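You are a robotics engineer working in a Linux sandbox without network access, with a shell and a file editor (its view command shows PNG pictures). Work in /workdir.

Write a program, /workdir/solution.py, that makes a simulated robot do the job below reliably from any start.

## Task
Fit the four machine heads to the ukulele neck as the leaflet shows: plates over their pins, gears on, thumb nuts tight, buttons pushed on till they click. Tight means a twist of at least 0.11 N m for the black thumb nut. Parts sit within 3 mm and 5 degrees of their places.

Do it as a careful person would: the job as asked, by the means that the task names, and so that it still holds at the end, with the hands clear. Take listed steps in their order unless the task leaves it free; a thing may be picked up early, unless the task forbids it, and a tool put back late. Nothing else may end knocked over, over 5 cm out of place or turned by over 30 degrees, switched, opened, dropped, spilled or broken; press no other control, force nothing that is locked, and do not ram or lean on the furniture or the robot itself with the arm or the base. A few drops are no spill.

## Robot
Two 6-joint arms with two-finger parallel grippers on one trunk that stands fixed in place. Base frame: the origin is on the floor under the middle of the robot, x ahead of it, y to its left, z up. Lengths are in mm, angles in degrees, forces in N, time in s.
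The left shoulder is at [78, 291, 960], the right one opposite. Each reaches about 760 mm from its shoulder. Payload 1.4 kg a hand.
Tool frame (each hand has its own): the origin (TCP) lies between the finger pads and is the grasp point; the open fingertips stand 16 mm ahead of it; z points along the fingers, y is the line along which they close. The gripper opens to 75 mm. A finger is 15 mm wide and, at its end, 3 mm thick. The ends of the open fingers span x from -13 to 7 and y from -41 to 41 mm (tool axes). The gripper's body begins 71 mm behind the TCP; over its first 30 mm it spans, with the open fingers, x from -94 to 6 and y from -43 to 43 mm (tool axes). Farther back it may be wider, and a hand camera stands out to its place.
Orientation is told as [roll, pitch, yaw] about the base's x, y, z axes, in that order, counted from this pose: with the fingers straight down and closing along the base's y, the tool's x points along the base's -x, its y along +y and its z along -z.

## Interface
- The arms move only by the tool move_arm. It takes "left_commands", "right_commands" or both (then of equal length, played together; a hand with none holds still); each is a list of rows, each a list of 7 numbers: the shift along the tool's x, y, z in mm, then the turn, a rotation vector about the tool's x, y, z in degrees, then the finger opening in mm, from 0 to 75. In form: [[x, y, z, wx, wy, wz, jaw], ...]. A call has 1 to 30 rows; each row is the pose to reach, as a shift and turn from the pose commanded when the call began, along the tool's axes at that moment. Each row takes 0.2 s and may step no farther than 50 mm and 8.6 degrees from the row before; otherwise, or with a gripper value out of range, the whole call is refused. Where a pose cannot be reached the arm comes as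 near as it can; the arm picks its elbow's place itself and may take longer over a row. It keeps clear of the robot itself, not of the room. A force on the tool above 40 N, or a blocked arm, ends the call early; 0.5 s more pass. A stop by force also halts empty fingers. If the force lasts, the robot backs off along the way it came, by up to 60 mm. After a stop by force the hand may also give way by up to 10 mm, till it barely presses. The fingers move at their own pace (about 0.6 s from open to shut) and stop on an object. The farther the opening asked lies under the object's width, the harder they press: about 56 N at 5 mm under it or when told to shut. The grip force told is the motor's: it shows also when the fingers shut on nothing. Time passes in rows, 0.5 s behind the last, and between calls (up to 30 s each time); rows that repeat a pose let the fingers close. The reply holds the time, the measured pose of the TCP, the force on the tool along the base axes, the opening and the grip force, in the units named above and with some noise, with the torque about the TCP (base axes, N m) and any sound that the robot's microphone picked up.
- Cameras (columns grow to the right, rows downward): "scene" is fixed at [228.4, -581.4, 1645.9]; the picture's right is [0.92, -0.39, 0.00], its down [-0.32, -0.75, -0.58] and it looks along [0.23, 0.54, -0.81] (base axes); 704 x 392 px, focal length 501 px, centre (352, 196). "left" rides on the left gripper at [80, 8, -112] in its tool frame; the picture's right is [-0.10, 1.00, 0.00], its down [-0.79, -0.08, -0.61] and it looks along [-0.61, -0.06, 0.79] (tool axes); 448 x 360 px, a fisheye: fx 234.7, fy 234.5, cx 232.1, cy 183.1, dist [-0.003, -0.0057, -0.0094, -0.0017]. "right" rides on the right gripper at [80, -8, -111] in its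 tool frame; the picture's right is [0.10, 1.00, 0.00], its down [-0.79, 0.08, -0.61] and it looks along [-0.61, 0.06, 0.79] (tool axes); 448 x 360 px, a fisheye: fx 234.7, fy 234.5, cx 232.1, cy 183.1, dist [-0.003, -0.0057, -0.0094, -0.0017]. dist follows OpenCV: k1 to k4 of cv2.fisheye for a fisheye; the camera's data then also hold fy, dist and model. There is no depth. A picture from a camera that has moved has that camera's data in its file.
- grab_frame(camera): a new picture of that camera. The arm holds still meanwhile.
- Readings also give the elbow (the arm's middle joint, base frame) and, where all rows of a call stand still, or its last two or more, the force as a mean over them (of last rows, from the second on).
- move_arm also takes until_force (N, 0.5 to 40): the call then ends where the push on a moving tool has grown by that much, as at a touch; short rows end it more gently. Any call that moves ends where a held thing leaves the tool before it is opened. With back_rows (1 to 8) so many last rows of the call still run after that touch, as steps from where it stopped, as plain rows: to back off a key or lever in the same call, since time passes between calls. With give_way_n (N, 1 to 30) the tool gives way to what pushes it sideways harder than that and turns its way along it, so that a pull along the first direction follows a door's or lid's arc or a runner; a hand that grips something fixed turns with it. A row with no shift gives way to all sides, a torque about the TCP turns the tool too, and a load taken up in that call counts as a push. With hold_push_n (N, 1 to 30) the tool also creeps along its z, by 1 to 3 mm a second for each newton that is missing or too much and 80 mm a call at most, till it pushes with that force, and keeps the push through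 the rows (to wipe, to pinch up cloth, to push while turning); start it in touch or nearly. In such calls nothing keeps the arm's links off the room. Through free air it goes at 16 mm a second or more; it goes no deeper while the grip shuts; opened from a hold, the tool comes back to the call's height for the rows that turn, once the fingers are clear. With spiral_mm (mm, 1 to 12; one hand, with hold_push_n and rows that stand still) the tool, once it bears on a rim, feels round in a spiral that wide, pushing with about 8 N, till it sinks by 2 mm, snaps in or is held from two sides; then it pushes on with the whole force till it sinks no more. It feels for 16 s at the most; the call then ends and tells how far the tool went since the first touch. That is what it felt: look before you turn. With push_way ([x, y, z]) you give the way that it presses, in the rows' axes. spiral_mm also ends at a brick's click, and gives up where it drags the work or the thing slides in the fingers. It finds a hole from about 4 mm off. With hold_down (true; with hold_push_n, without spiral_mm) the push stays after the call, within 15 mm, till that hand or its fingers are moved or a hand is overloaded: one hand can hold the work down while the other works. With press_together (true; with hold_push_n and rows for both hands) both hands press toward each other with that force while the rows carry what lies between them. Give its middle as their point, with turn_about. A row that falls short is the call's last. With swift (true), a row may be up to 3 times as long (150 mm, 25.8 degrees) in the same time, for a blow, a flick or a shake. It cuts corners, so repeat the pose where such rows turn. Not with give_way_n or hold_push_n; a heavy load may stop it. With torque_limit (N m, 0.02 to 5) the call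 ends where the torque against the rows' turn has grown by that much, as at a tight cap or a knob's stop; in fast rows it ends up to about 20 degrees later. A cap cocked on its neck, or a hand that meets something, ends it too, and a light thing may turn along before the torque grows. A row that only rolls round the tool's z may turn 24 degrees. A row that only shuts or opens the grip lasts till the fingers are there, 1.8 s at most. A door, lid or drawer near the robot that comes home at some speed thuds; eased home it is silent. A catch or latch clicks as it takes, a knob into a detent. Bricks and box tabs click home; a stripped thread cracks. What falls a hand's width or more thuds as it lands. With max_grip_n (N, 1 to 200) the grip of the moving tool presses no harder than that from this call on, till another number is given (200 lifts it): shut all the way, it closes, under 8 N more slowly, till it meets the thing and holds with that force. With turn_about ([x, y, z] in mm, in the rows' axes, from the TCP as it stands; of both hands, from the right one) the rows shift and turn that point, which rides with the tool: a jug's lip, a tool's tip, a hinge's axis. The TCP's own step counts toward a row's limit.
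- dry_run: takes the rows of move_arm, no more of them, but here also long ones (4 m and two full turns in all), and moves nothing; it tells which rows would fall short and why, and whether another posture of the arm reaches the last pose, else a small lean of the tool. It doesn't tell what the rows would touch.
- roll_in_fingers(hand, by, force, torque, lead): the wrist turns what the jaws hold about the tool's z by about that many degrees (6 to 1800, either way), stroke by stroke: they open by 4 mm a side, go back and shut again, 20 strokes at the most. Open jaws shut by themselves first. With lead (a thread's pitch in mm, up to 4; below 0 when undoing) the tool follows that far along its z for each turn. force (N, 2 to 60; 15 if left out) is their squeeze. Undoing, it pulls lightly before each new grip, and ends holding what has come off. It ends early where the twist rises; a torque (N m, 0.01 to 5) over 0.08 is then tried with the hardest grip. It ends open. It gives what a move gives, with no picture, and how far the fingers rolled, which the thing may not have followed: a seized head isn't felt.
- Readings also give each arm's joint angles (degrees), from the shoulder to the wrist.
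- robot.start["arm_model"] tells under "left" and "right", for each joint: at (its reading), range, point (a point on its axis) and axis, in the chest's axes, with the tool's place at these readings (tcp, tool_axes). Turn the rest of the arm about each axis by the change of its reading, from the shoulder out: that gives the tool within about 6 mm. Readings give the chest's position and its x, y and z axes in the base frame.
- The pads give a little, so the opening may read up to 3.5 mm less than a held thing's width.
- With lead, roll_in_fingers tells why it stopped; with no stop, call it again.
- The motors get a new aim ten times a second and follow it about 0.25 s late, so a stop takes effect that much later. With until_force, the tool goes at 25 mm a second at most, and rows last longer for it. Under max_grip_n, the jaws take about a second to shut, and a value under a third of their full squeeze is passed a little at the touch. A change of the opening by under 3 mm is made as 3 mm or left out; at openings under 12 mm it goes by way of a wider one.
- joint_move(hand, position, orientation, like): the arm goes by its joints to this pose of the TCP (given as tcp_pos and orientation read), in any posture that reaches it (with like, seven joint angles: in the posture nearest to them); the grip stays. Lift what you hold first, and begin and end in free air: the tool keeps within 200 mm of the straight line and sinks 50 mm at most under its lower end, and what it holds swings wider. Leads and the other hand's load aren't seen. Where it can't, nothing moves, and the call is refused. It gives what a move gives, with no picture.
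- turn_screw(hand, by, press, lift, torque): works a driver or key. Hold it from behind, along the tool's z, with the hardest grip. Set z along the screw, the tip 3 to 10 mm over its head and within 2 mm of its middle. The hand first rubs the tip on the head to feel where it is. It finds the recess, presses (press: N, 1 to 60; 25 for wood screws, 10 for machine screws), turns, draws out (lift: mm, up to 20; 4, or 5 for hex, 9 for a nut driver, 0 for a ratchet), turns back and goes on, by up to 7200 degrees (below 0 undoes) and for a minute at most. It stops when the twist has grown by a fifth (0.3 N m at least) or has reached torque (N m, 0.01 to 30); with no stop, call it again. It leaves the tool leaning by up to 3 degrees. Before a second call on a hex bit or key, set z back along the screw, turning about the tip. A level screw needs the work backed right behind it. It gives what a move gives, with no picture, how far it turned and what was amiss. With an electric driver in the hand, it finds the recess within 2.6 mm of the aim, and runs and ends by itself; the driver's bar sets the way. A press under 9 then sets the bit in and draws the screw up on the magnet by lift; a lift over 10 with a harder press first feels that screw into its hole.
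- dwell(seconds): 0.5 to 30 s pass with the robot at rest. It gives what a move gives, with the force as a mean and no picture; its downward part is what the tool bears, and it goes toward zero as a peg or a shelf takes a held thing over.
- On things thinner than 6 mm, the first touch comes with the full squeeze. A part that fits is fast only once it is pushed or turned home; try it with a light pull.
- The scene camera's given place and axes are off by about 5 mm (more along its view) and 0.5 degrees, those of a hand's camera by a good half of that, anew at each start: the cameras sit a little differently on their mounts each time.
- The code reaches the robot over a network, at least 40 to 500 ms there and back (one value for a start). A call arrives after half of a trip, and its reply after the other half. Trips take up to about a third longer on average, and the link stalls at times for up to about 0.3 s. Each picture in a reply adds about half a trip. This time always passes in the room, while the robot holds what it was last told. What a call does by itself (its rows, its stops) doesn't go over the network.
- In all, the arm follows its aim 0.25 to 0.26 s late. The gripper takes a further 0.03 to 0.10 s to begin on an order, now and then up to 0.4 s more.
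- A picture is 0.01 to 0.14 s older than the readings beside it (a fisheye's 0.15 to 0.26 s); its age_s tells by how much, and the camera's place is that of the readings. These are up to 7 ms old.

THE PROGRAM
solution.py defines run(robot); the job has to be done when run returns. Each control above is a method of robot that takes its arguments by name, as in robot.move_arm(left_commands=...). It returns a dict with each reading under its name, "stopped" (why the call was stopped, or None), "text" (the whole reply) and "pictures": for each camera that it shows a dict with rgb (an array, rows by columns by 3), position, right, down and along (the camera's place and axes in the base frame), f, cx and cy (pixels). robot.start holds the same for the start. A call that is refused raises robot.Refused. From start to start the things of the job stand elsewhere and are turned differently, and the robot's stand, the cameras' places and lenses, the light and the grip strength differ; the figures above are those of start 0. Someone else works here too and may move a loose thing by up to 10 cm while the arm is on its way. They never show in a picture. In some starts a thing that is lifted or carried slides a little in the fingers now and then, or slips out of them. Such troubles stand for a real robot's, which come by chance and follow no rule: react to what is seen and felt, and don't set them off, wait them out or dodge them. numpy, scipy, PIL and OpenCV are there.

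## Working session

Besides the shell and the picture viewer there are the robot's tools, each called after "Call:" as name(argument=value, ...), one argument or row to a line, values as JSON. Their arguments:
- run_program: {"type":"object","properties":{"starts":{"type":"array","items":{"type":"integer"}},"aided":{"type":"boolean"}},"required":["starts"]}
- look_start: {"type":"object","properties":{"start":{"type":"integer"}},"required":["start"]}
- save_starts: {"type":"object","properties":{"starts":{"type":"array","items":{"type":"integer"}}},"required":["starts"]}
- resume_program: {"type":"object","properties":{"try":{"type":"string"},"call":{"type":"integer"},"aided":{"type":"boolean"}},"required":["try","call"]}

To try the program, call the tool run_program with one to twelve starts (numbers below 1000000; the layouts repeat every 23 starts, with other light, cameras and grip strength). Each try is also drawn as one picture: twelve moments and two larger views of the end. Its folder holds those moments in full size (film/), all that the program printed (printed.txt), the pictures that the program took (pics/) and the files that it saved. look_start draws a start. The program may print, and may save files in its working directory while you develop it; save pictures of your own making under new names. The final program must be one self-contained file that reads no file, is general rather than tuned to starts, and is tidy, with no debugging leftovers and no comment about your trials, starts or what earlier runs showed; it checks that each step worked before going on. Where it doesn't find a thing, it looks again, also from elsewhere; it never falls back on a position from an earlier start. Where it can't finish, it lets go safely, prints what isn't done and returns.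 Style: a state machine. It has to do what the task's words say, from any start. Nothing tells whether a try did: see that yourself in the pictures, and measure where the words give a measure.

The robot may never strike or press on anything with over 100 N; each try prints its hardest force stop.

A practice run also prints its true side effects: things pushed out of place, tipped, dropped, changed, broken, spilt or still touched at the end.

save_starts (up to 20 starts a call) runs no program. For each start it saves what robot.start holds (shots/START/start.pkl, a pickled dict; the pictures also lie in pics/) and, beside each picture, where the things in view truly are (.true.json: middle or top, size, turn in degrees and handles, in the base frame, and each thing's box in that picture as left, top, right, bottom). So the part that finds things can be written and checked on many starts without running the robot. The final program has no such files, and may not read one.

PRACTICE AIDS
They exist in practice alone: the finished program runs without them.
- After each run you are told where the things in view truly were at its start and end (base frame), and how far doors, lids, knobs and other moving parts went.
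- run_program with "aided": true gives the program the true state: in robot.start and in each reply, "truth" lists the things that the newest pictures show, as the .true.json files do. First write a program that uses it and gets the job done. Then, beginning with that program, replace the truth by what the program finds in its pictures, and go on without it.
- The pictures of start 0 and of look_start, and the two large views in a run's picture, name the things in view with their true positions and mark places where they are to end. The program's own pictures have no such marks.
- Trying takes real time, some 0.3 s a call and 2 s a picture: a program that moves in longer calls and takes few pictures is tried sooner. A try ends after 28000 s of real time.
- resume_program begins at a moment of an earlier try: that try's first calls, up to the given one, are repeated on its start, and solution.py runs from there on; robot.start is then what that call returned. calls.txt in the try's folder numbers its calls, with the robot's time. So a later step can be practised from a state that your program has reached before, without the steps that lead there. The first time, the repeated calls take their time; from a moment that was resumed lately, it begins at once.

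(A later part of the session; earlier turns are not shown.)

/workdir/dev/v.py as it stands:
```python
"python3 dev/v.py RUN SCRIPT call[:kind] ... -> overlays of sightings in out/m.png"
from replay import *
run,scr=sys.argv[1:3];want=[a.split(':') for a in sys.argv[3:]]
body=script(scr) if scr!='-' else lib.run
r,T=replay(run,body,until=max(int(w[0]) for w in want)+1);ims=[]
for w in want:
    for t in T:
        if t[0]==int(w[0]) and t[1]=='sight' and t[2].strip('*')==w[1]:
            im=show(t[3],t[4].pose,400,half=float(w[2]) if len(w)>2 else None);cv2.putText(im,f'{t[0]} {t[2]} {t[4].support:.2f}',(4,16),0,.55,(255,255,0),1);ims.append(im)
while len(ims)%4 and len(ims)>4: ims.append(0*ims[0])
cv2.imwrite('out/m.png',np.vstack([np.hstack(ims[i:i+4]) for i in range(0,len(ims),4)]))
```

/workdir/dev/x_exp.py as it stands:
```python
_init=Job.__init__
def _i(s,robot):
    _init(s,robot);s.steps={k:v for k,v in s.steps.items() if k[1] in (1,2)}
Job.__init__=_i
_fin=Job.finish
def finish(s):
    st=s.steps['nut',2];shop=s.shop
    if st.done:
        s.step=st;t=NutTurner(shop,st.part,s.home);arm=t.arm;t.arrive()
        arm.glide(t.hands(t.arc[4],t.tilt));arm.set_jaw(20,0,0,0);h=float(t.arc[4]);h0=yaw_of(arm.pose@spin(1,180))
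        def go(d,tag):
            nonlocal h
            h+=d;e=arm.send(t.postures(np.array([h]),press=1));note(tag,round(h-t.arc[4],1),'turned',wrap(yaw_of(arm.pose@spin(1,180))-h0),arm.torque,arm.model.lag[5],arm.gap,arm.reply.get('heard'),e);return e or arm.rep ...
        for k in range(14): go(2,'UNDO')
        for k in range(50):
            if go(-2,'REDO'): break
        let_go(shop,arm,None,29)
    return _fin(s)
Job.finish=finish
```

```bash
cd /workdir/runs; grep "UNDO\|REDO" 021_start0/notes.txt | cut -d' ' -f3- | cut -c1-90; grep "ARC\|TIGHTEN\|HEIGHT\|STROKE" 021_start5/notes.txt | cut -c1-110; grep "SHAFT\|BUTTON\|SEEK\|PUSH\|AFTER\|PLAN\|PLATE" 021_start5/notes.txt | cut -c1-150 | uniq -f2
```

```text
UNDO 2.0 turned 1.74 [ 0.04 -0.15  0.  ] -0.16 15.6 None None
UNDO 4.0 turned 3.27 [-0.07  0.01 -0.03] -0.53 15.6 None None
UNDO 6.0 turned 4.61 [ 0.14  0.05 -0.08] -1.19 15.6 None None
UNDO 8.0 turned 5.95 [ 0.02 -0.19 -0.23] -1.81 15.6 None None
UNDO 10.0 turned 8.4 [ 0.1   0.09 -0.2 ] -1.34 15.6 None None
UNDO 12.0 turned 10.12 [ 0.14  0.01 -0.23] -1.6 15.6 None None
UNDO 14.0 turned 12.11 [ 0.09  0.03 -0.17] -1.71 15.6 None None
UNDO 16.0 turned 14.25 [-0.14  0.08 -0.27] -1.53 15.6 None None
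UNDO 18.0 turned 16.75 [ 0.06  0.21 -0.14] -1.26 15.6 None None
UNDO 20.0 turned 18.39 [ 0.12  0.19 -0.13] -1.52 15.6 None None
UNDO 22.0 turned 20.62 [ 0.02  0.07 -0.16] -1.31 15.6 None None
UNDO 24.0 turned 23.0 [ 0.   -0.04 -0.13] -0.92 15.6 None None
UNDO 26.0 turned 25.26 [-0.02 -0.13 -0.17] -0.76 15.6 None None
UNDO 28.0 turned 26.76 [ 0.13  0.03 -0.06] -1.21 15.6 None None
REDO 26.0 turned 26.32 [-0.07 -0.11  0.  ] 0.54 15.6 None None
REDO 24.0 turned 24.58 [-0.1  -0.09  0.08] 0.74 15.6 None None
REDO 22.0 turned 22.92 [-0.12 -0.04  0.08] 0.98 15.6 None None
REDO 20.0 turned 21.2 [-0.1  -0.07  0.12] 1.33 15.6 None None
REDO 18.0 turned 19.01 [-0.04  0.    0.1 ] 1.07 15.6 None None
REDO 16.0 turned 17.23 [-0.07 -0.21  0.12] 1.3 15.6 None None
REDO 14.0 turned 15.22 [0.04 0.02 0.19] 1.21 15.6 None None
REDO 12.0 turned 13.77 [ 0.16 -0.15  0.32] 1.79 15.6 None None
REDO 10.0 turned 11.43 [-0.07 -0.12  0.12] 1.39 15.6 None None
REDO 8.0 turned 9.53 [-0.12 -0.01  0.17] 1.51 15.6 None None
REDO 6.0 turned 7.98 [-0.12 -0.02  0.22] 1.99 15.6 None None
REDO 4.0 turned 5.58 [ 0.17 -0.06  0.31] 1.47 15.6 None None
REDO 2.0 turned 4.14 [-0.16 -0.01  0.21] 2.03 15.6 None None
REDO 0.0 turned 2.13 [-0.14 -0.1   0.3 ] 2.03 15.6 None None
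REDO -2.0 turned 0.46 [-0.03  0.15  0.38] 2.26 15.6 None None
REDO -4.0 turned -1.25 [-0.14 -0.12  0.36] 2.57 15.6 None None
REDO -6.0 turned -3.57 [-0.06 -0.1   0.34] 2.31 15.8 None None
REDO -8.0 turned -5.17 [-0.15 -0.1   0.37] 2.51 15.8 None None
REDO -10.0 turned -7.32 [-0.14 -0.09  0.33] 2.34 15.8 None None
REDO -12.0 turned -8.97 [-0.08 -0.1   0.38] 2.7 16.1 None None
REDO -14.0 turned -11.32 [-0.1   0.08  0.36] 2.36 16.1 None None
REDO -16.0 turned -13.4 [ 0.03 -0.16  0.43] 2.24 16.3 None None
REDO -18.0 turned -15.31 [-0.11 -0.15  0.31] 2.33 16.3 None None
REDO -20.0 turned -17.66 [-0.02 -0.1   0.36] 2.01 16.6 None None
REDO -22.0 turned -19.77 [-0.09  0.    0.3 ] 1.9 16.6 None None
REDO -24.0 turned -21.96 [-0.11 -0.02  0.29] 1.83 16.6 None None
REDO -26.0 turned -24.0 [0.05 0.21 0.3 ] 1.68 16.8 None None
REDO -28.0 turned -26.19 [0.12 0.19 0.27] 1.48 16.8 None None
REDO -30.0 turned -28.25 [-0.15 -0.1   0.19] 1.45 16.8 None None
REDO -32.0 turned -30.58 [0.05 0.12 0.19] 1.15 16.8 None None
REDO -34.0 turned -32.68 [0.01 0.12 0.16] 1.06 16.8 None None
REDO -36.0 turned -34.77 [-0.18 -0.11  0.08] 1.0 16.6 None None
REDO -38.0 turned -36.91 [0.05 0.05 0.07] 0.89 16.6 None None
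REDO -40.0 turned -39.43 [0.02 0.07 0.05] 0.4 16.3 None None
REDO -42.0 turned -41.43 [ 0.11  0.08 -0.05] 0.6 16.3 None None
REDO -44.0 turned -43.25 [-0.12  0.06  0.03] 0.58 16.1 None None
REDO -46.0 turned -45.8 [-0.15 -0.09 -0.11] 0.07 15.8 None None
REDO -48.0 turned -47.65 [ 0.06  0.05 -0.06] 0.2 15.8 None None
REDO -50.0 turned -49.52 [-0.04  0.05  0.08] 0.26 15.6 None None
REDO -52.0 turned -50.66 [-0.03 -0.04  0.14] 0.99 15.6 None None
REDO -54.0 turned -51.95 [-0.11  0.03  0.14] 1.6 15.6 None None
REDO -56.0 turned -53.27 [-0.04  0.17  0.22] 2.2 15.6 None None
REDO -58.0 turned -55.01 [-0.15 -0.12  0.43] 2.42 15.8 None None
REDO -60.0 turned -56.82 [-0.13 -0.11  0.48] 2.6 15.8 None None
REDO -62.0 turned -59.23 [-0.12 -0.22  0.44] 2.29 16.1 None None
REDO -64.0 turned -61.06 [0.11 0.23 0.34] 2.43 16.3 None None
REDO -66.0 turned -63.15 [0.07 0.21 0.35] 2.31 16.3 None None
REDO -68.0 turned -65.2 [0.07 0.23 0.23] 2.29 16.3 None None
REDO -70.0 turned -67.16 [0.04 0.23 0.23] 2.31 16.6 None None
REDO -72.0 turned -69.6 [-0.02  0.14  0.22] 1.87 16.6 None None
[160 t=513] ARC right 10.0 [120 -48]
[163 t=526] HEIGHT True [ 0.14 -0.08  5.54  0.04  0.07  0.  ]
[166 t=537] HEIGHT True [ 0.02 -0.01  6.14  0.05  0.02  0.  ]
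[168 t=548] STROKE gap 16.4 12.8 [-0.9 -0.7  0. ] [-0.01 -0.03  0.02] 0.47 None
[171 t=562] STROKE gap 17.0 13.3 [-2.  -2.5  0.2] [ 0.06 -0.02  0.04] 0.38 None
[174 t=575] STROKE gap 17.2 13.0 [-1.8 -1.6  0.5] [0.   0.03 0.04] 0.48 None
[177 t=588] STROKE gap 16.4 11.7 [-4.5 -0.1  0.1] [ 0.07 -0.09 -0.01] 0.16 None
[179 t=599] STROKE gap 17.2 13.2 [2.  1.4 1.2] [-0.03  0.02  0.05] 0.66 None
[181 t=603] HEIGHT True [-0.04 -0.01  3.57  0.07 -0.05 -0.  ]
[182 t=610] STROKE gap 17.4 14.0 [-2.1 -2.   0.2] [ 0.03 -0.01  0.03] 0.33 None
[184 t=620] STROKE gap 16.4 10.3 [2.2 0.6 0.1] [ 0.06 -0.06  0.04] 0.63 None
[186 t=630] STROKE gap 17.2 14.1 [ 0.5 -0.1  1. ] [ 0.04 -0.04  0.02] 0.48 None
[188 t=641] STROKE gap 16.4 9.2 [0.2 0.1 2. ] [0.01 0.02 0.03] 0.38 None
[190 t=651] STROKE gap 17.0 12.4 [-1.7 -1.6 -0.6] [ 0.09 -0.04  0.03] 0.53 None
[192 t=655] HEIGHT True [-0.11 -0.    1.38  0.06 -0.13  0.  ]
[193 t=662] STROKE gap 17.4 13.4 [2.5 2.  1.6] [-0.03  0.05  0.05] 0.38 None
[195 t=672] STROKE gap 16.4 11.0 [-2.4 -0.9  0. ] [ 0.03 -0.07  0.  ] 0.42 None
[197 t=682] STROKE gap 17.2 13.1 [4.7 1.6 1.6] [-0.03  0.03  0.03] 0.53 None
[199 t=693] STROKE gap 17.2 13.8 [-3.1 -1.8  0.2] [ 0.05 -0.03  0.05] 0.68 None
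[201 t=703] STROKE gap 17.2 16.0 [-3.7 -1.9 -0.6] [ 0.03 -0.02  0.11] 1.08 None
[203 t=707] HEIGHT True [-0.15 -0.   -0.51  0.03 -0.2  -0.  ]
[206 t=715] TIGHTEN [ 0.08  0.01 -0.04] -0.02 None
[207 t=716] TIGHTEN [0.09 0.04 0.17] 0.94 None
[208 t=717] TIGHTEN [ 0.06 -0.1   0.19] 1.07 None
[209 t=718] TIGHTEN [0.06 0.19 0.23] 1.5 None
[210 t=720] TIGHTEN [-0.01  0.07  0.2 ] 1.96 None
[211 t=721] TIGHTEN [0.06 0.11 0.21] 1.88 None
[212 t=722] TIGHTEN [-0.07  0.04  0.28] 2.22 None
[213 t=723] TIGHTEN [-0.06  0.06  0.34] 2.34 None
[53 t=167] PLAN plate 1 [ 405.77 -198.53  737.56] right 0.0 10.0 True 5.19 [517.04 -74.85 781.2 ] 0.12
[72 t=249] AFTER plate [ 0.21 -0.08 -0.06 -0.01  0.49 -0.19]
[72 t=249] PLAN plate 2 [ 356.43 -350.13  740.18] right 0.0 5.0 False 17.58 [334.22  86.13 734.03] 150.0
[86 t=296] PLAN plate 2 [343.5   80.62 740.57] left 180.0 30.0 True 8.68 [562.9   -7.02 784.21] -179.81
[108 t=360] AFTER plate [ 0.26 -0.79  1.17  0.13 -3.49  0.55]
[108 t=360] PLAN gear 1 [316.15 -79.3  742.77] right 30.0 15.0 True 5.43 [515.59 -71.41 790.51] 0.61
[126 t=413] AFTER gear [ 0.04  0.11  0.03 -0.07 -0.01  0.  ]
[126 t=413] PLAN gear 2 [534.01 183.65 742.8 ] left 0.0 30.0 True 8.22 [561.19  -3.25 790.55] -29.35
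[144 t=467] AFTER gear [-0.4  -0.71 -0.26  0.14 -0.01  0.  ]
[144 t=467] PLAN nut 1 [550.33 243.89 744.23] left 0.0 30.0 True 8.02 [515.77 -72.1  798.96] -44.41
[160 t=513] AFTER nut [ 0.15 -0.2   6.24  0.01  0.09 -0.  ]
[216 t=729] PLATE [-0.35 -0.07  0.    0.    0.   -2.86]
[216 t=729] PLAN nut 2 [608.88 -59.42 744.06] left 0.0 -30.0 True inf [561.13  -3.91 798.87] 90.48
[232 t=777] PLAN button 1 [401.67 -54.82 743.51] right 0.0 10.0 True 4.6 [471.19 -87.35 790.72] -2.38
[235 t=784] PLAN button 1 [401.67 -54.82 743.51] right 0.0 10.0 True 4.97 [471.19 -87.35 790.72] -2.38
[248 t=817] SHAFT [-23.35 -34.16   0.     0.    -0.    -2.77] [-15.07   0.82   0.01  -0.04   1.    -0.37]
[249 t=823] BUTTON -6.3 1.5 [-1.07 -0.88 -0.15 -0.01 -0.89 -0.26] [-1.4 -0.5 -1.3]
[250 t=827] BUTTON -2 2 [-0.63 -1.59 -0.07 -0.25 -0.1  -0.1 ] [-2.3 -0.8 -0.4]
[251 t=831] PUSH 13 [ 0.44 -1.54 -0.45 -0.45 -0.22 -0.24] snap None
[254 t=837] AFTER button [-0.09 -0.14 -0.02 -0.1   0.41 -0.54]
```

```bash
cd /workdir; python3 dev/v.py 021_start0 dev/x_exp.py 223:nut:60 270:nut:60 306:nut:60 358:nut:60 404:nut:60 433:nut:60 512:button:60 519:button:60 >/dev/null
```

```text
(no output)
```

View /workdir/out/m.png

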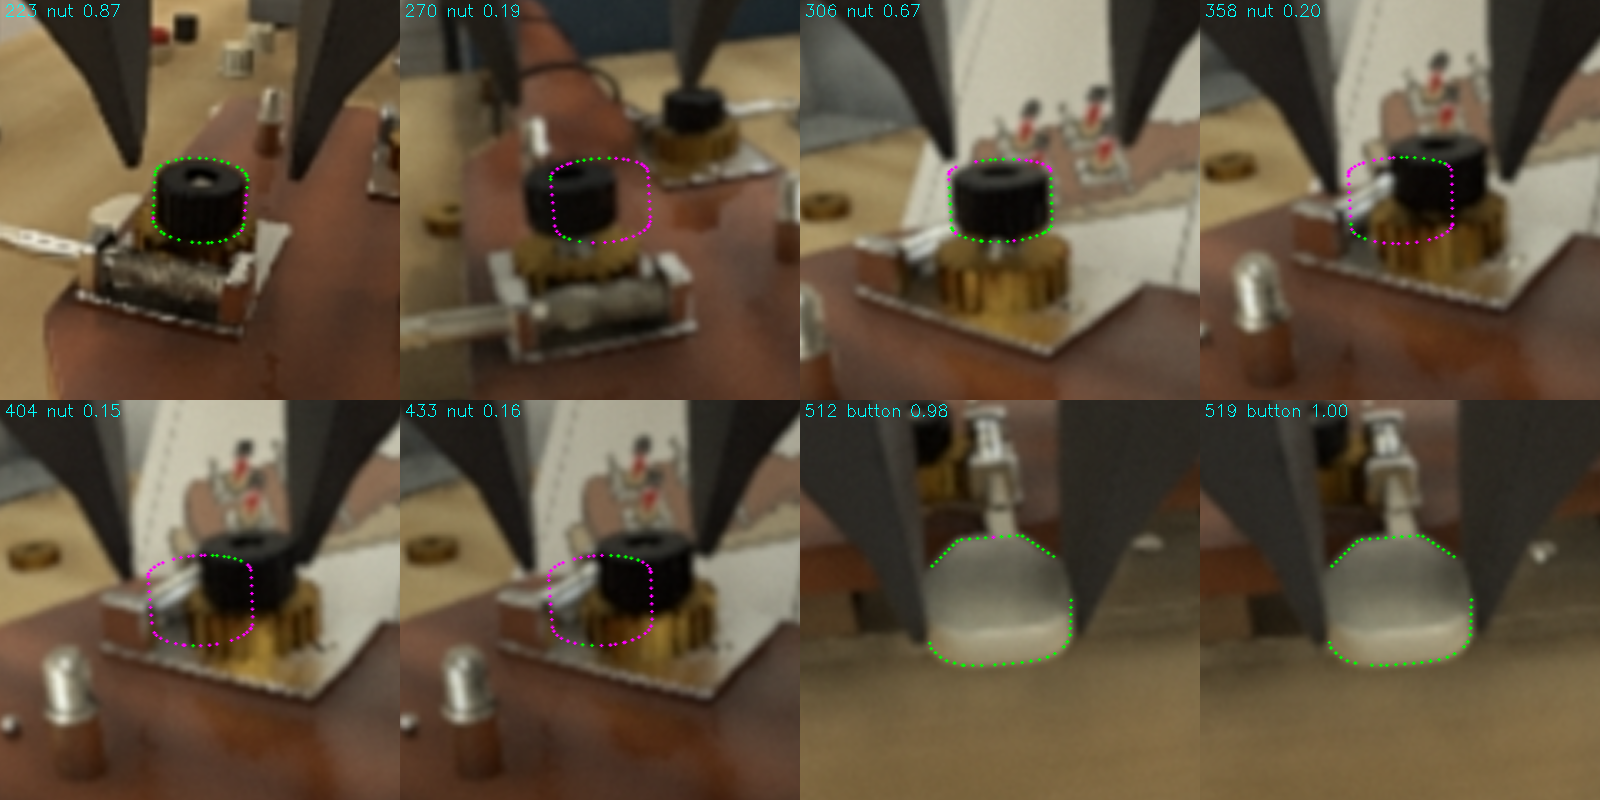

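```bash
cd /workdir; wc -l dev/src/*.py
```

```text
   18 dev/src/00_head.py
   77 dev/src/10_geometry.py
  148 dev/src/20_shapes.py
   69 dev/src/30_kinematics.py
  172 dev/src/40_estimate.py
  232 dev/src/50_vision.py
  125 dev/src/60_arm.py
  107 dev/src/65_room.py
  172 dev/src/70_shop.py
   78 dev/src/73_parts.py
  146 dev/src/75_survey.py
  139 dev/src/80_grasp.py
  155 dev/src/85_skills.py
   53 dev/src/86_stock.py
   91 dev/src/87_nut.py
   80 dev/src/88_button.py
  228 dev/src/90_machine.py
 2090 total
```

```bash
cd /workdir; cat dev/src/00_head.py dev/src/10_geometry.py dev/src/20_shapes.py dev/src/30_kinematics.py
```

```text
"""Fit four machine heads to a ukulele neck: plates, gears, thumb nuts, buttons.

The hand cameras measure the outlines of the neck and the parts. One Kalman filter turns these
measurements into the places of the things and the errors of both arms. A state machine then takes
one part after the other through finding, picking, bringing, fitting and checking.

Lengths are in mm, angles in degrees, forces in N. Poses are 4 x 4 matrices.
"""
import functools
import itertools
from dataclasses import dataclass

import cv2
import numpy as np
from scipy.spatial import ConvexHull
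from scipy.spatial.transform import Rotation

SIDES = ("left", "right")


# ------------------------------------------------------------------------------------ geometry

def frame(shift=(0, 0, 0), turn=(0, 0, 0)):
    """Poses from shifts and rotation vectors."""
    shift, turn = np.broadcast_arrays(np.asarray(shift, float), np.asarray(turn, float))
    pose = np.zeros(shift.shape[:-1] + (4, 4))
    matrices = Rotation.from_rotvec(np.radians(turn).reshape(-1, 3)).as_matrix()
    pose[..., :3, :3] = matrices.reshape(shift.shape + (3,))
    pose[..., :3, 3] = shift
    pose[..., 3, 3] = 1
    return pose


def spin(axis, angle):
    """Turns about the x, y or z axis (0, 1, 2)."""
    angle = np.radians(angle)
    pose = np.zeros(np.shape(angle) + (4, 4)) + np.eye(4)
    i, j = (axis + 1) % 3, (axis + 2) % 3
    pose[..., i, i] = pose[..., j, j] = np.cos(angle)
    pose[..., j, i], pose[..., i, j] = np.sin(angle), -np.sin(angle)
    return pose


def twisted(twist):
    return frame(twist[..., :3], twist[..., 3:])


def twist_of(pose):
    turn = Rotation.from_matrix(pose[..., :3, :3].reshape(-1, 3, 3)).as_rotvec(degrees=True)
    return np.concatenate([pose[..., :3, 3], turn.reshape(pose.shape[:-2] + (3,))], -1)


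def inverse(pose):
    return np.linalg.inv(pose)


def carry(pose, points):
    """Points of a frame, told in the frame around it."""
    points = np.asarray(points, float)
    if points.ndim == 1:
        return pose[..., :3, :3] @ points + pose[..., :3, 3]
    return points @ np.swapaxes(pose[..., :3, :3], -1, -2) + pose[..., None, :3, 3]


def flat(x, y, z=0.0, yaw=0.0):
    return frame((x, y, z), (0, 0, yaw))


def yaw_of(pose):
    return np.degrees(np.arctan2(pose[..., 1, 0] - pose[..., 0, 1], pose[..., 0, 0] + pose[..., 1, 1]))


def lean_of(pose):
    return np.degrees(np.arccos(np.clip(pose[..., 2, 2], -1, 1)))


def wrap(angle):
    return (angle + 180) % 360 - 180


def unit(vectors):
    return vectors / (np.linalg.norm(vectors, axis=-1, keepdims=True) + 1e-12)


def ramp(value, low, high):
    return np.clip((value - low) / (high - low), 0, 1)


def grid(*axes):
    return np.stack(np.meshgrid(*axes, indexing="ij"), -1).reshape(-1, len(axes)).astype(float)


def span(reach, step):
    count = int(np.ceil(reach / step))
    return np.arange(-count, count + 1) * step


# -------------------------------------------------------------------------------------- shapes

class Solid:
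    """A convex lump. Its material says what its outline looks like; None only hides things."""

    def __init__(self, corners, material):
        hull = ConvexHull(corners)
        self.corners, self.material, self.planes = corners, material, hull.equations
        self.middle = corners.mean(0)
        face, k = np.nonzero(hull.neighbors > np.arange(len(hull.simplices))[:, None])
        self.faces = face, hull.neighbors[face, k]
        self.starts = corners[hull.simplices[face, (k + 1) % 3]]
        self.runs = corners[hull.simplices[face, (k + 2) % 3]] - self.starts

    def outline(self, eye, step):
        """Points on the outline as the eye sees it, and their outward normals."""
        facing = self.planes @ np.append(eye, 1) > 0
        rim = facing[self.faces[0]] != facing[self.faces[1]]
        starts, runs = self.starts[rim], self.runs[rim]
        lengths = np.linalg.norm(runs, axis=1)
        ends = np.cumsum(lengths)
        along = np.arange(step / 2, lengths.sum(), step)
        edge = np.searchsorted(ends, along)
        points = starts[edge] + runs[edge] * (1 - (ends[edge] - along) / lengths[edge])[:, None]
        normals = unit(np.cross(runs[edge], points - eye))
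        return points, normals * np.sign(((points - self.middle) * normals).sum(1))[:, None]

    def entry(self, eye, points, margin=0.0):
        """Where the rays to the points enter, as a share of the way; infinite if they miss."""
        rates = (points - eye) @ self.planes[:, :3].T
        shares = (margin - self.planes @ np.append(eye, 1)) / np.where(rates == 0, 1e-9, rates)
        first = np.where(rates < 0, shares, -9).max(1)
        last = np.where(rates >= 0, shares, 9).min(1)
        return np.where((first < last) & (last > 0), first, np.inf)


class Shape:
    """Solids, with round holes (x, y, radius, height) through the first, and bulk that has no clear edges."""

    def __init__(self, solids, holes=(), bulk=()):
        self.solids, self.holes, self.body = solids, holes, [*solids, *bulk]
        self.corners = np.vstack([solid.corners for solid in self.body])
        self.middle = (self.corners.min(0) + self.corners.max(0)) / 2
        self.radius = np.linalg.norm(self.corners - self.middle, axis=1).max()

    def outline(self, eye, step):
        pieces = [(solid, *solid.outline(eye, step)) for solid in self.solids if solid.material]
        for x, y, radius, height in self.holes:
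            ring = circle(1, int(7 * radius / step) + 4)
            far = ring @ (eye[:2] - (x, y)) < 0
            pieces.append((self.solids[0], np.c_[(x, y) + radius * ring, height * ~far],
                           np.c_[-ring, np.zeros(len(ring))]))
        kept = []
        for solid, points, normals in pieces:
            clear = np.ones(len(points), bool)
            for other in self.solids:
                if other is not solid:
                    limit = np.inf if other.material in (solid.material, None) else 1
                    clear &= other.entry(eye, points + 0.6 * normals, 0.45) >= limit
            kept.append((points[clear], normals[clear], np.full(clear.sum(), solid.material, "U8")))
        return [np.concatenate(column) for column in zip(*kept)]

    def hides(self, eye, points, margin):
        rays = unit(points - eye)
        near = np.linalg.norm(np.cross(rays, self.middle - eye), axis=1) < self.radius + margin
        hidden = np.zeros(len(points), bool)
        if near.any():
            for solid in self.body:
                hidden[near] |= solid.entry(eye, points[near], margin) < 1
        return hidden


def circle(radius, count=24):
    angles = np.arange(count) * 2 * np.pi / count
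    return radius * np.c_[np.cos(angles), np.sin(angles)]


def prism(outline, low, high):
    return np.vstack([np.c_[outline, np.full(len(outline), z)] for z in (low, high)])


def box(xs, ys, zs):
    return grid(xs, ys, zs)


def lathe(profile, x=0.0, y=0.0):
    return np.vstack([np.c_[circle(radius) + (x, y), np.full(24, z)] for radius, z in profile])


def rod(radius, x0, x1, y, z):
    return lathe([(radius, x0), (radius, x1)], y, z)[:, [2, 0, 1]]


def mirrored(half):
    return np.array(half + [(x, -y) for x, y in half], float)


# The neck's frame lies on the headstock between the posts, with y toward the head's end. A part's
# frame lies on its underside. The seats are the plates' frames on the neck, in the leaflet's order.
NECK_HEIGHT = 49.8
SEATS = [flat(-23, 34), flat(-23, -34), flat(23, 34, 0, 180), flat(23, -34, 0, 180)]
TIP = np.array([1.2, 0, 16.3])
TOES = np.array([[6.7, 0, 17.6], [-4, 0, 17.6]])
POST_HEIGHT = 17.8
THREAD_TOP = 16.6
PIN_Y = 15.7
PLATE_THICKNESS = 2.0
SHAFT_Y, SHAFT_Z, SHAFT_END = -16.8, 6.4, -39.5
HEADSTOCK = mirrored([(90, 0), (80.5, 42.5), (76, 46.5), (-61.5, 43.6), (-93.5, 22.6), (-110, 21)])[:, ::-1]
BUTTON = mirrored([(13.5, 6.1), (1.8, 13.4), (-1, 13.5), (-8, 12.4), (-11.2, 10.3), (-13, 7), (-13.5, 3)])

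NECK = Shape(
    [Solid(prism(HEADSTOCK[HEADSTOCK[:, 1] > -100], -15.7, -1.2), "wood"),
     Solid(box((-23, 23), (-380, -92), (-23, 1)), None)]
    + [Solid(lathe([(3, 10.1), (3, 16.3), (2.2, POST_HEIGHT)], *seat[:2, 3]), "post") for seat in SEATS])
LEAFLET = Shape([Solid(prism([(0, -210), (0, 210), (3, -210), (3, 210)], 0, 297) @ spin(1, 30)[:3, :3].T, "paper")])
PLATFORM = Shape([Solid(box((-65, 165), (-412, 412), (850, 897)), None)])
SHAFT = Shape([Solid(rod(2.3, SHAFT_END, -15.7, SHAFT_Y, SHAFT_Z), "steel"),
               Solid(box((-15.7, -12.7), (-21.6, -12), (0, 12.3)), None)])
SHAPES = {
    "plate": Shape(
        [Solid(box((-15.7, 15.7), (-22.7, 20.8), (0, PLATE_THICKNESS)), "steel"),
         Solid(box((-15.7, -12.7), (-21.6, -12), (0, 12.3)), "steel"),
         Solid(box((12.7, 15.7), (-21.6, -12), (0, 12.3)), "steel"),
         Solid(rod(4, -12.7, 12.7, SHAFT_Y, SHAFT_Z), "steel"),
         Solid(rod(2.3, SHAFT_END, -15.7, SHAFT_Y, SHAFT_Z), "steel")],
        [(0, 0, 4.8, PLATE_THICKNESS), (0, PIN_Y, 2, PLATE_THICKNESS)]),
    "gear": Shape([Solid(lathe([(12.2, 0), (12.2, 8)]), "brass")]),
    "nut": Shape([Solid(lathe([(9.1, 0), (9.1, 10)]), "black")]),
    "button": Shape([Solid(prism(BUTTON, 8.7, 8.9), "ivory")], bulk=[Solid(prism(BUTTON, 0, 8.9), None)]),
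}
# A button's flanks mirror the bench, so they show only once it is lifted.
LIFTED_SHAPES = {**SHAPES, "button": Shape([Solid(prism(BUTTON, 0, 8.9), "gloss")])}


@functools.cache
def finger_shape(gap):
    """Both fingers in the tool's frame, from sections of (z, back x, thickness)."""
    pieces = [([(16.3, -4, 3), (7, -13.5, 4.5), (-10, -25.4, 7.35)], "finger"),
              ([(-10, -25.4, 7.35), (-35, -62, 17)], None), ([(-35, -62, 17), (-55, -94, 24), (-75, -94, 30)], None)]
    solids = []
    for way, (sections, material) in itertools.product((-1, 1), pieces):
        corners = [(x, way * (gap / 2 + y), z) for z, back, thickness in sections
                   for x, y in ((6.7, 0), (6.7, thickness), (back, 0), (back, thickness / 2))]
        solids.append(Solid(np.array(corners), material))
    return Shape(solids)


# ---------------------------------------------------------------------------------- kinematics

JOINTS = [0, 1, 3, 4, 5, 6]


class Linkage:
    """One arm's kinematics as its motors see it, for any number of postures at once."""

    def __init__(self, start, side):
        model = start["arm_model"][side]
        at, axes = np.array(model["at"])[JOINTS], np.array(model["axis"])[JOINTS]
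        base, shoulder, elbow, wrist, bend, _ = np.array(model["point"])[JOINTS]
        centre = bend + axes[4] * ((wrist - bend) @ axes[4])
        self.limits = np.array(model["range"], float)[JOINTS]
        self.limits[0] = np.sort(self.limits[0] * np.sign(axes[0, 2]))
        self.foot = np.array([*base[:2], shoulder[2] + start["chest position"][2]])
        self.offset = np.linalg.norm((shoulder - base)[:2])
        self.upper, self.fore = np.linalg.norm(elbow - shoulder), np.linalg.norm(wrist - elbow)
        self.crook = np.degrees(np.arccos((wrist - elbow)[2] / self.fore)) - at[1] - at[2]
        self.limits[2, 0] = 8 - self.crook
        self.drop = np.linalg.norm(centre - wrist)
        self.tool = np.array(model["tool_axes"]) @ (model["tcp"] - centre)

    def links(self, q):
        """The frames at the elbow, the wrist and the TCP."""
        q = np.moveaxis(np.asarray(q, float), -1, 0)
        elbow = frame(self.foot) @ spin(2, q[0]) @ flat(self.offset, 0) @ spin(1, q[1]) @ flat(0, 0, self.upper)
        wrist = elbow @ spin(1, q[2] + self.crook) @ flat(0, 0, self.fore) @ spin(1, q[3] - self.crook)
        return elbow, wrist, wrist @ flat(0, 0, self.drop) @ spin(0, q[4] - 90) @ spin(2, q[5]) @ frame(self.tool)

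    def pose(self, q):
        return self.links(q)[-1]

    def joints(self, pose):
        """The posture for a pose; out of reach, the elbow's angle falls below its straight value."""
        centre = carry(pose, -self.tool) - self.foot
        swing = np.degrees(np.arctan2(centre[..., 1], centre[..., 0]))
        local = spin(2, -swing) @ pose
        pitch = np.arctan2(local[..., 0, 2], local[..., 2, 2]) % (2 * np.pi)
        bend = -np.degrees(np.arcsin(np.clip(local[..., 1, 2], -1, 1)))
        roll = np.degrees(np.arctan2(local[..., 1, 0], local[..., 1, 1]))
        out = np.hypot(centre[..., 0], centre[..., 1]) - self.offset - self.drop * np.sin(pitch)
        up = centre[..., 2] - self.drop * np.cos(pitch)
        cosine = (out ** 2 + up ** 2 - self.upper ** 2 - self.fore ** 2) / (2 * self.upper * self.fore)
        knee = np.arccos(np.clip(cosine, -1, 1))
        lift = np.arctan2(out, up) - np.arctan2(self.fore * np.sin(knee), self.upper + self.fore * np.cos(knee))
        lift, knee = np.degrees(lift), np.degrees(knee) - self.crook - 100 * np.maximum(cosine - 1, 0)
        return np.stack([swing, lift, knee, np.degrees(pitch) - lift - knee, bend + 90, roll], -1)

    def spare(self, q):
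        """How many degrees lie between a posture and the nearest end of a joint's use."""
        return np.minimum(q - self.limits[:, 0], self.limits[:, 1] - q).min(-1)

    def jacobian(self, q, point=(0, 0, 0)):
        """Motion of a point of the tool (mm) and turn (degrees) in base axes, per degree of each joint."""
        poses = self.pose(q + np.vstack([np.zeros(6), 0.01 * np.eye(6)])) @ frame(point)
        moves = twist_of(inverse(poses[0]) @ poses[1:]) / 0.01
        return np.vstack([poses[0, :3, :3] @ moves[:, :3].T, poses[0, :3, :3] @ moves[:, 3:].T])

    def leverage(self, q):
        """How far the hand's weight hangs out from each joint, in units of 300 mm."""
        elbow, wrist, tool = self.links(q)
        weight = carry(tool, (-self.tool[0], 0, -110))
        out = np.stack([np.cos(np.radians(q[..., 0])), np.sin(np.radians(q[..., 0])), 0 * q[..., 0]], -1)
        levers = [((weight - origin) * out).sum(-1) for origin in (self.foot, elbow[..., :3, 3], wrist[..., :3, 3])]
        sideways = -100 * np.sin(np.radians(q[..., 4] - 90))
        return np.stack([0 * sideways, *levers, sideways, 0 * sideways], -1) / 300
```

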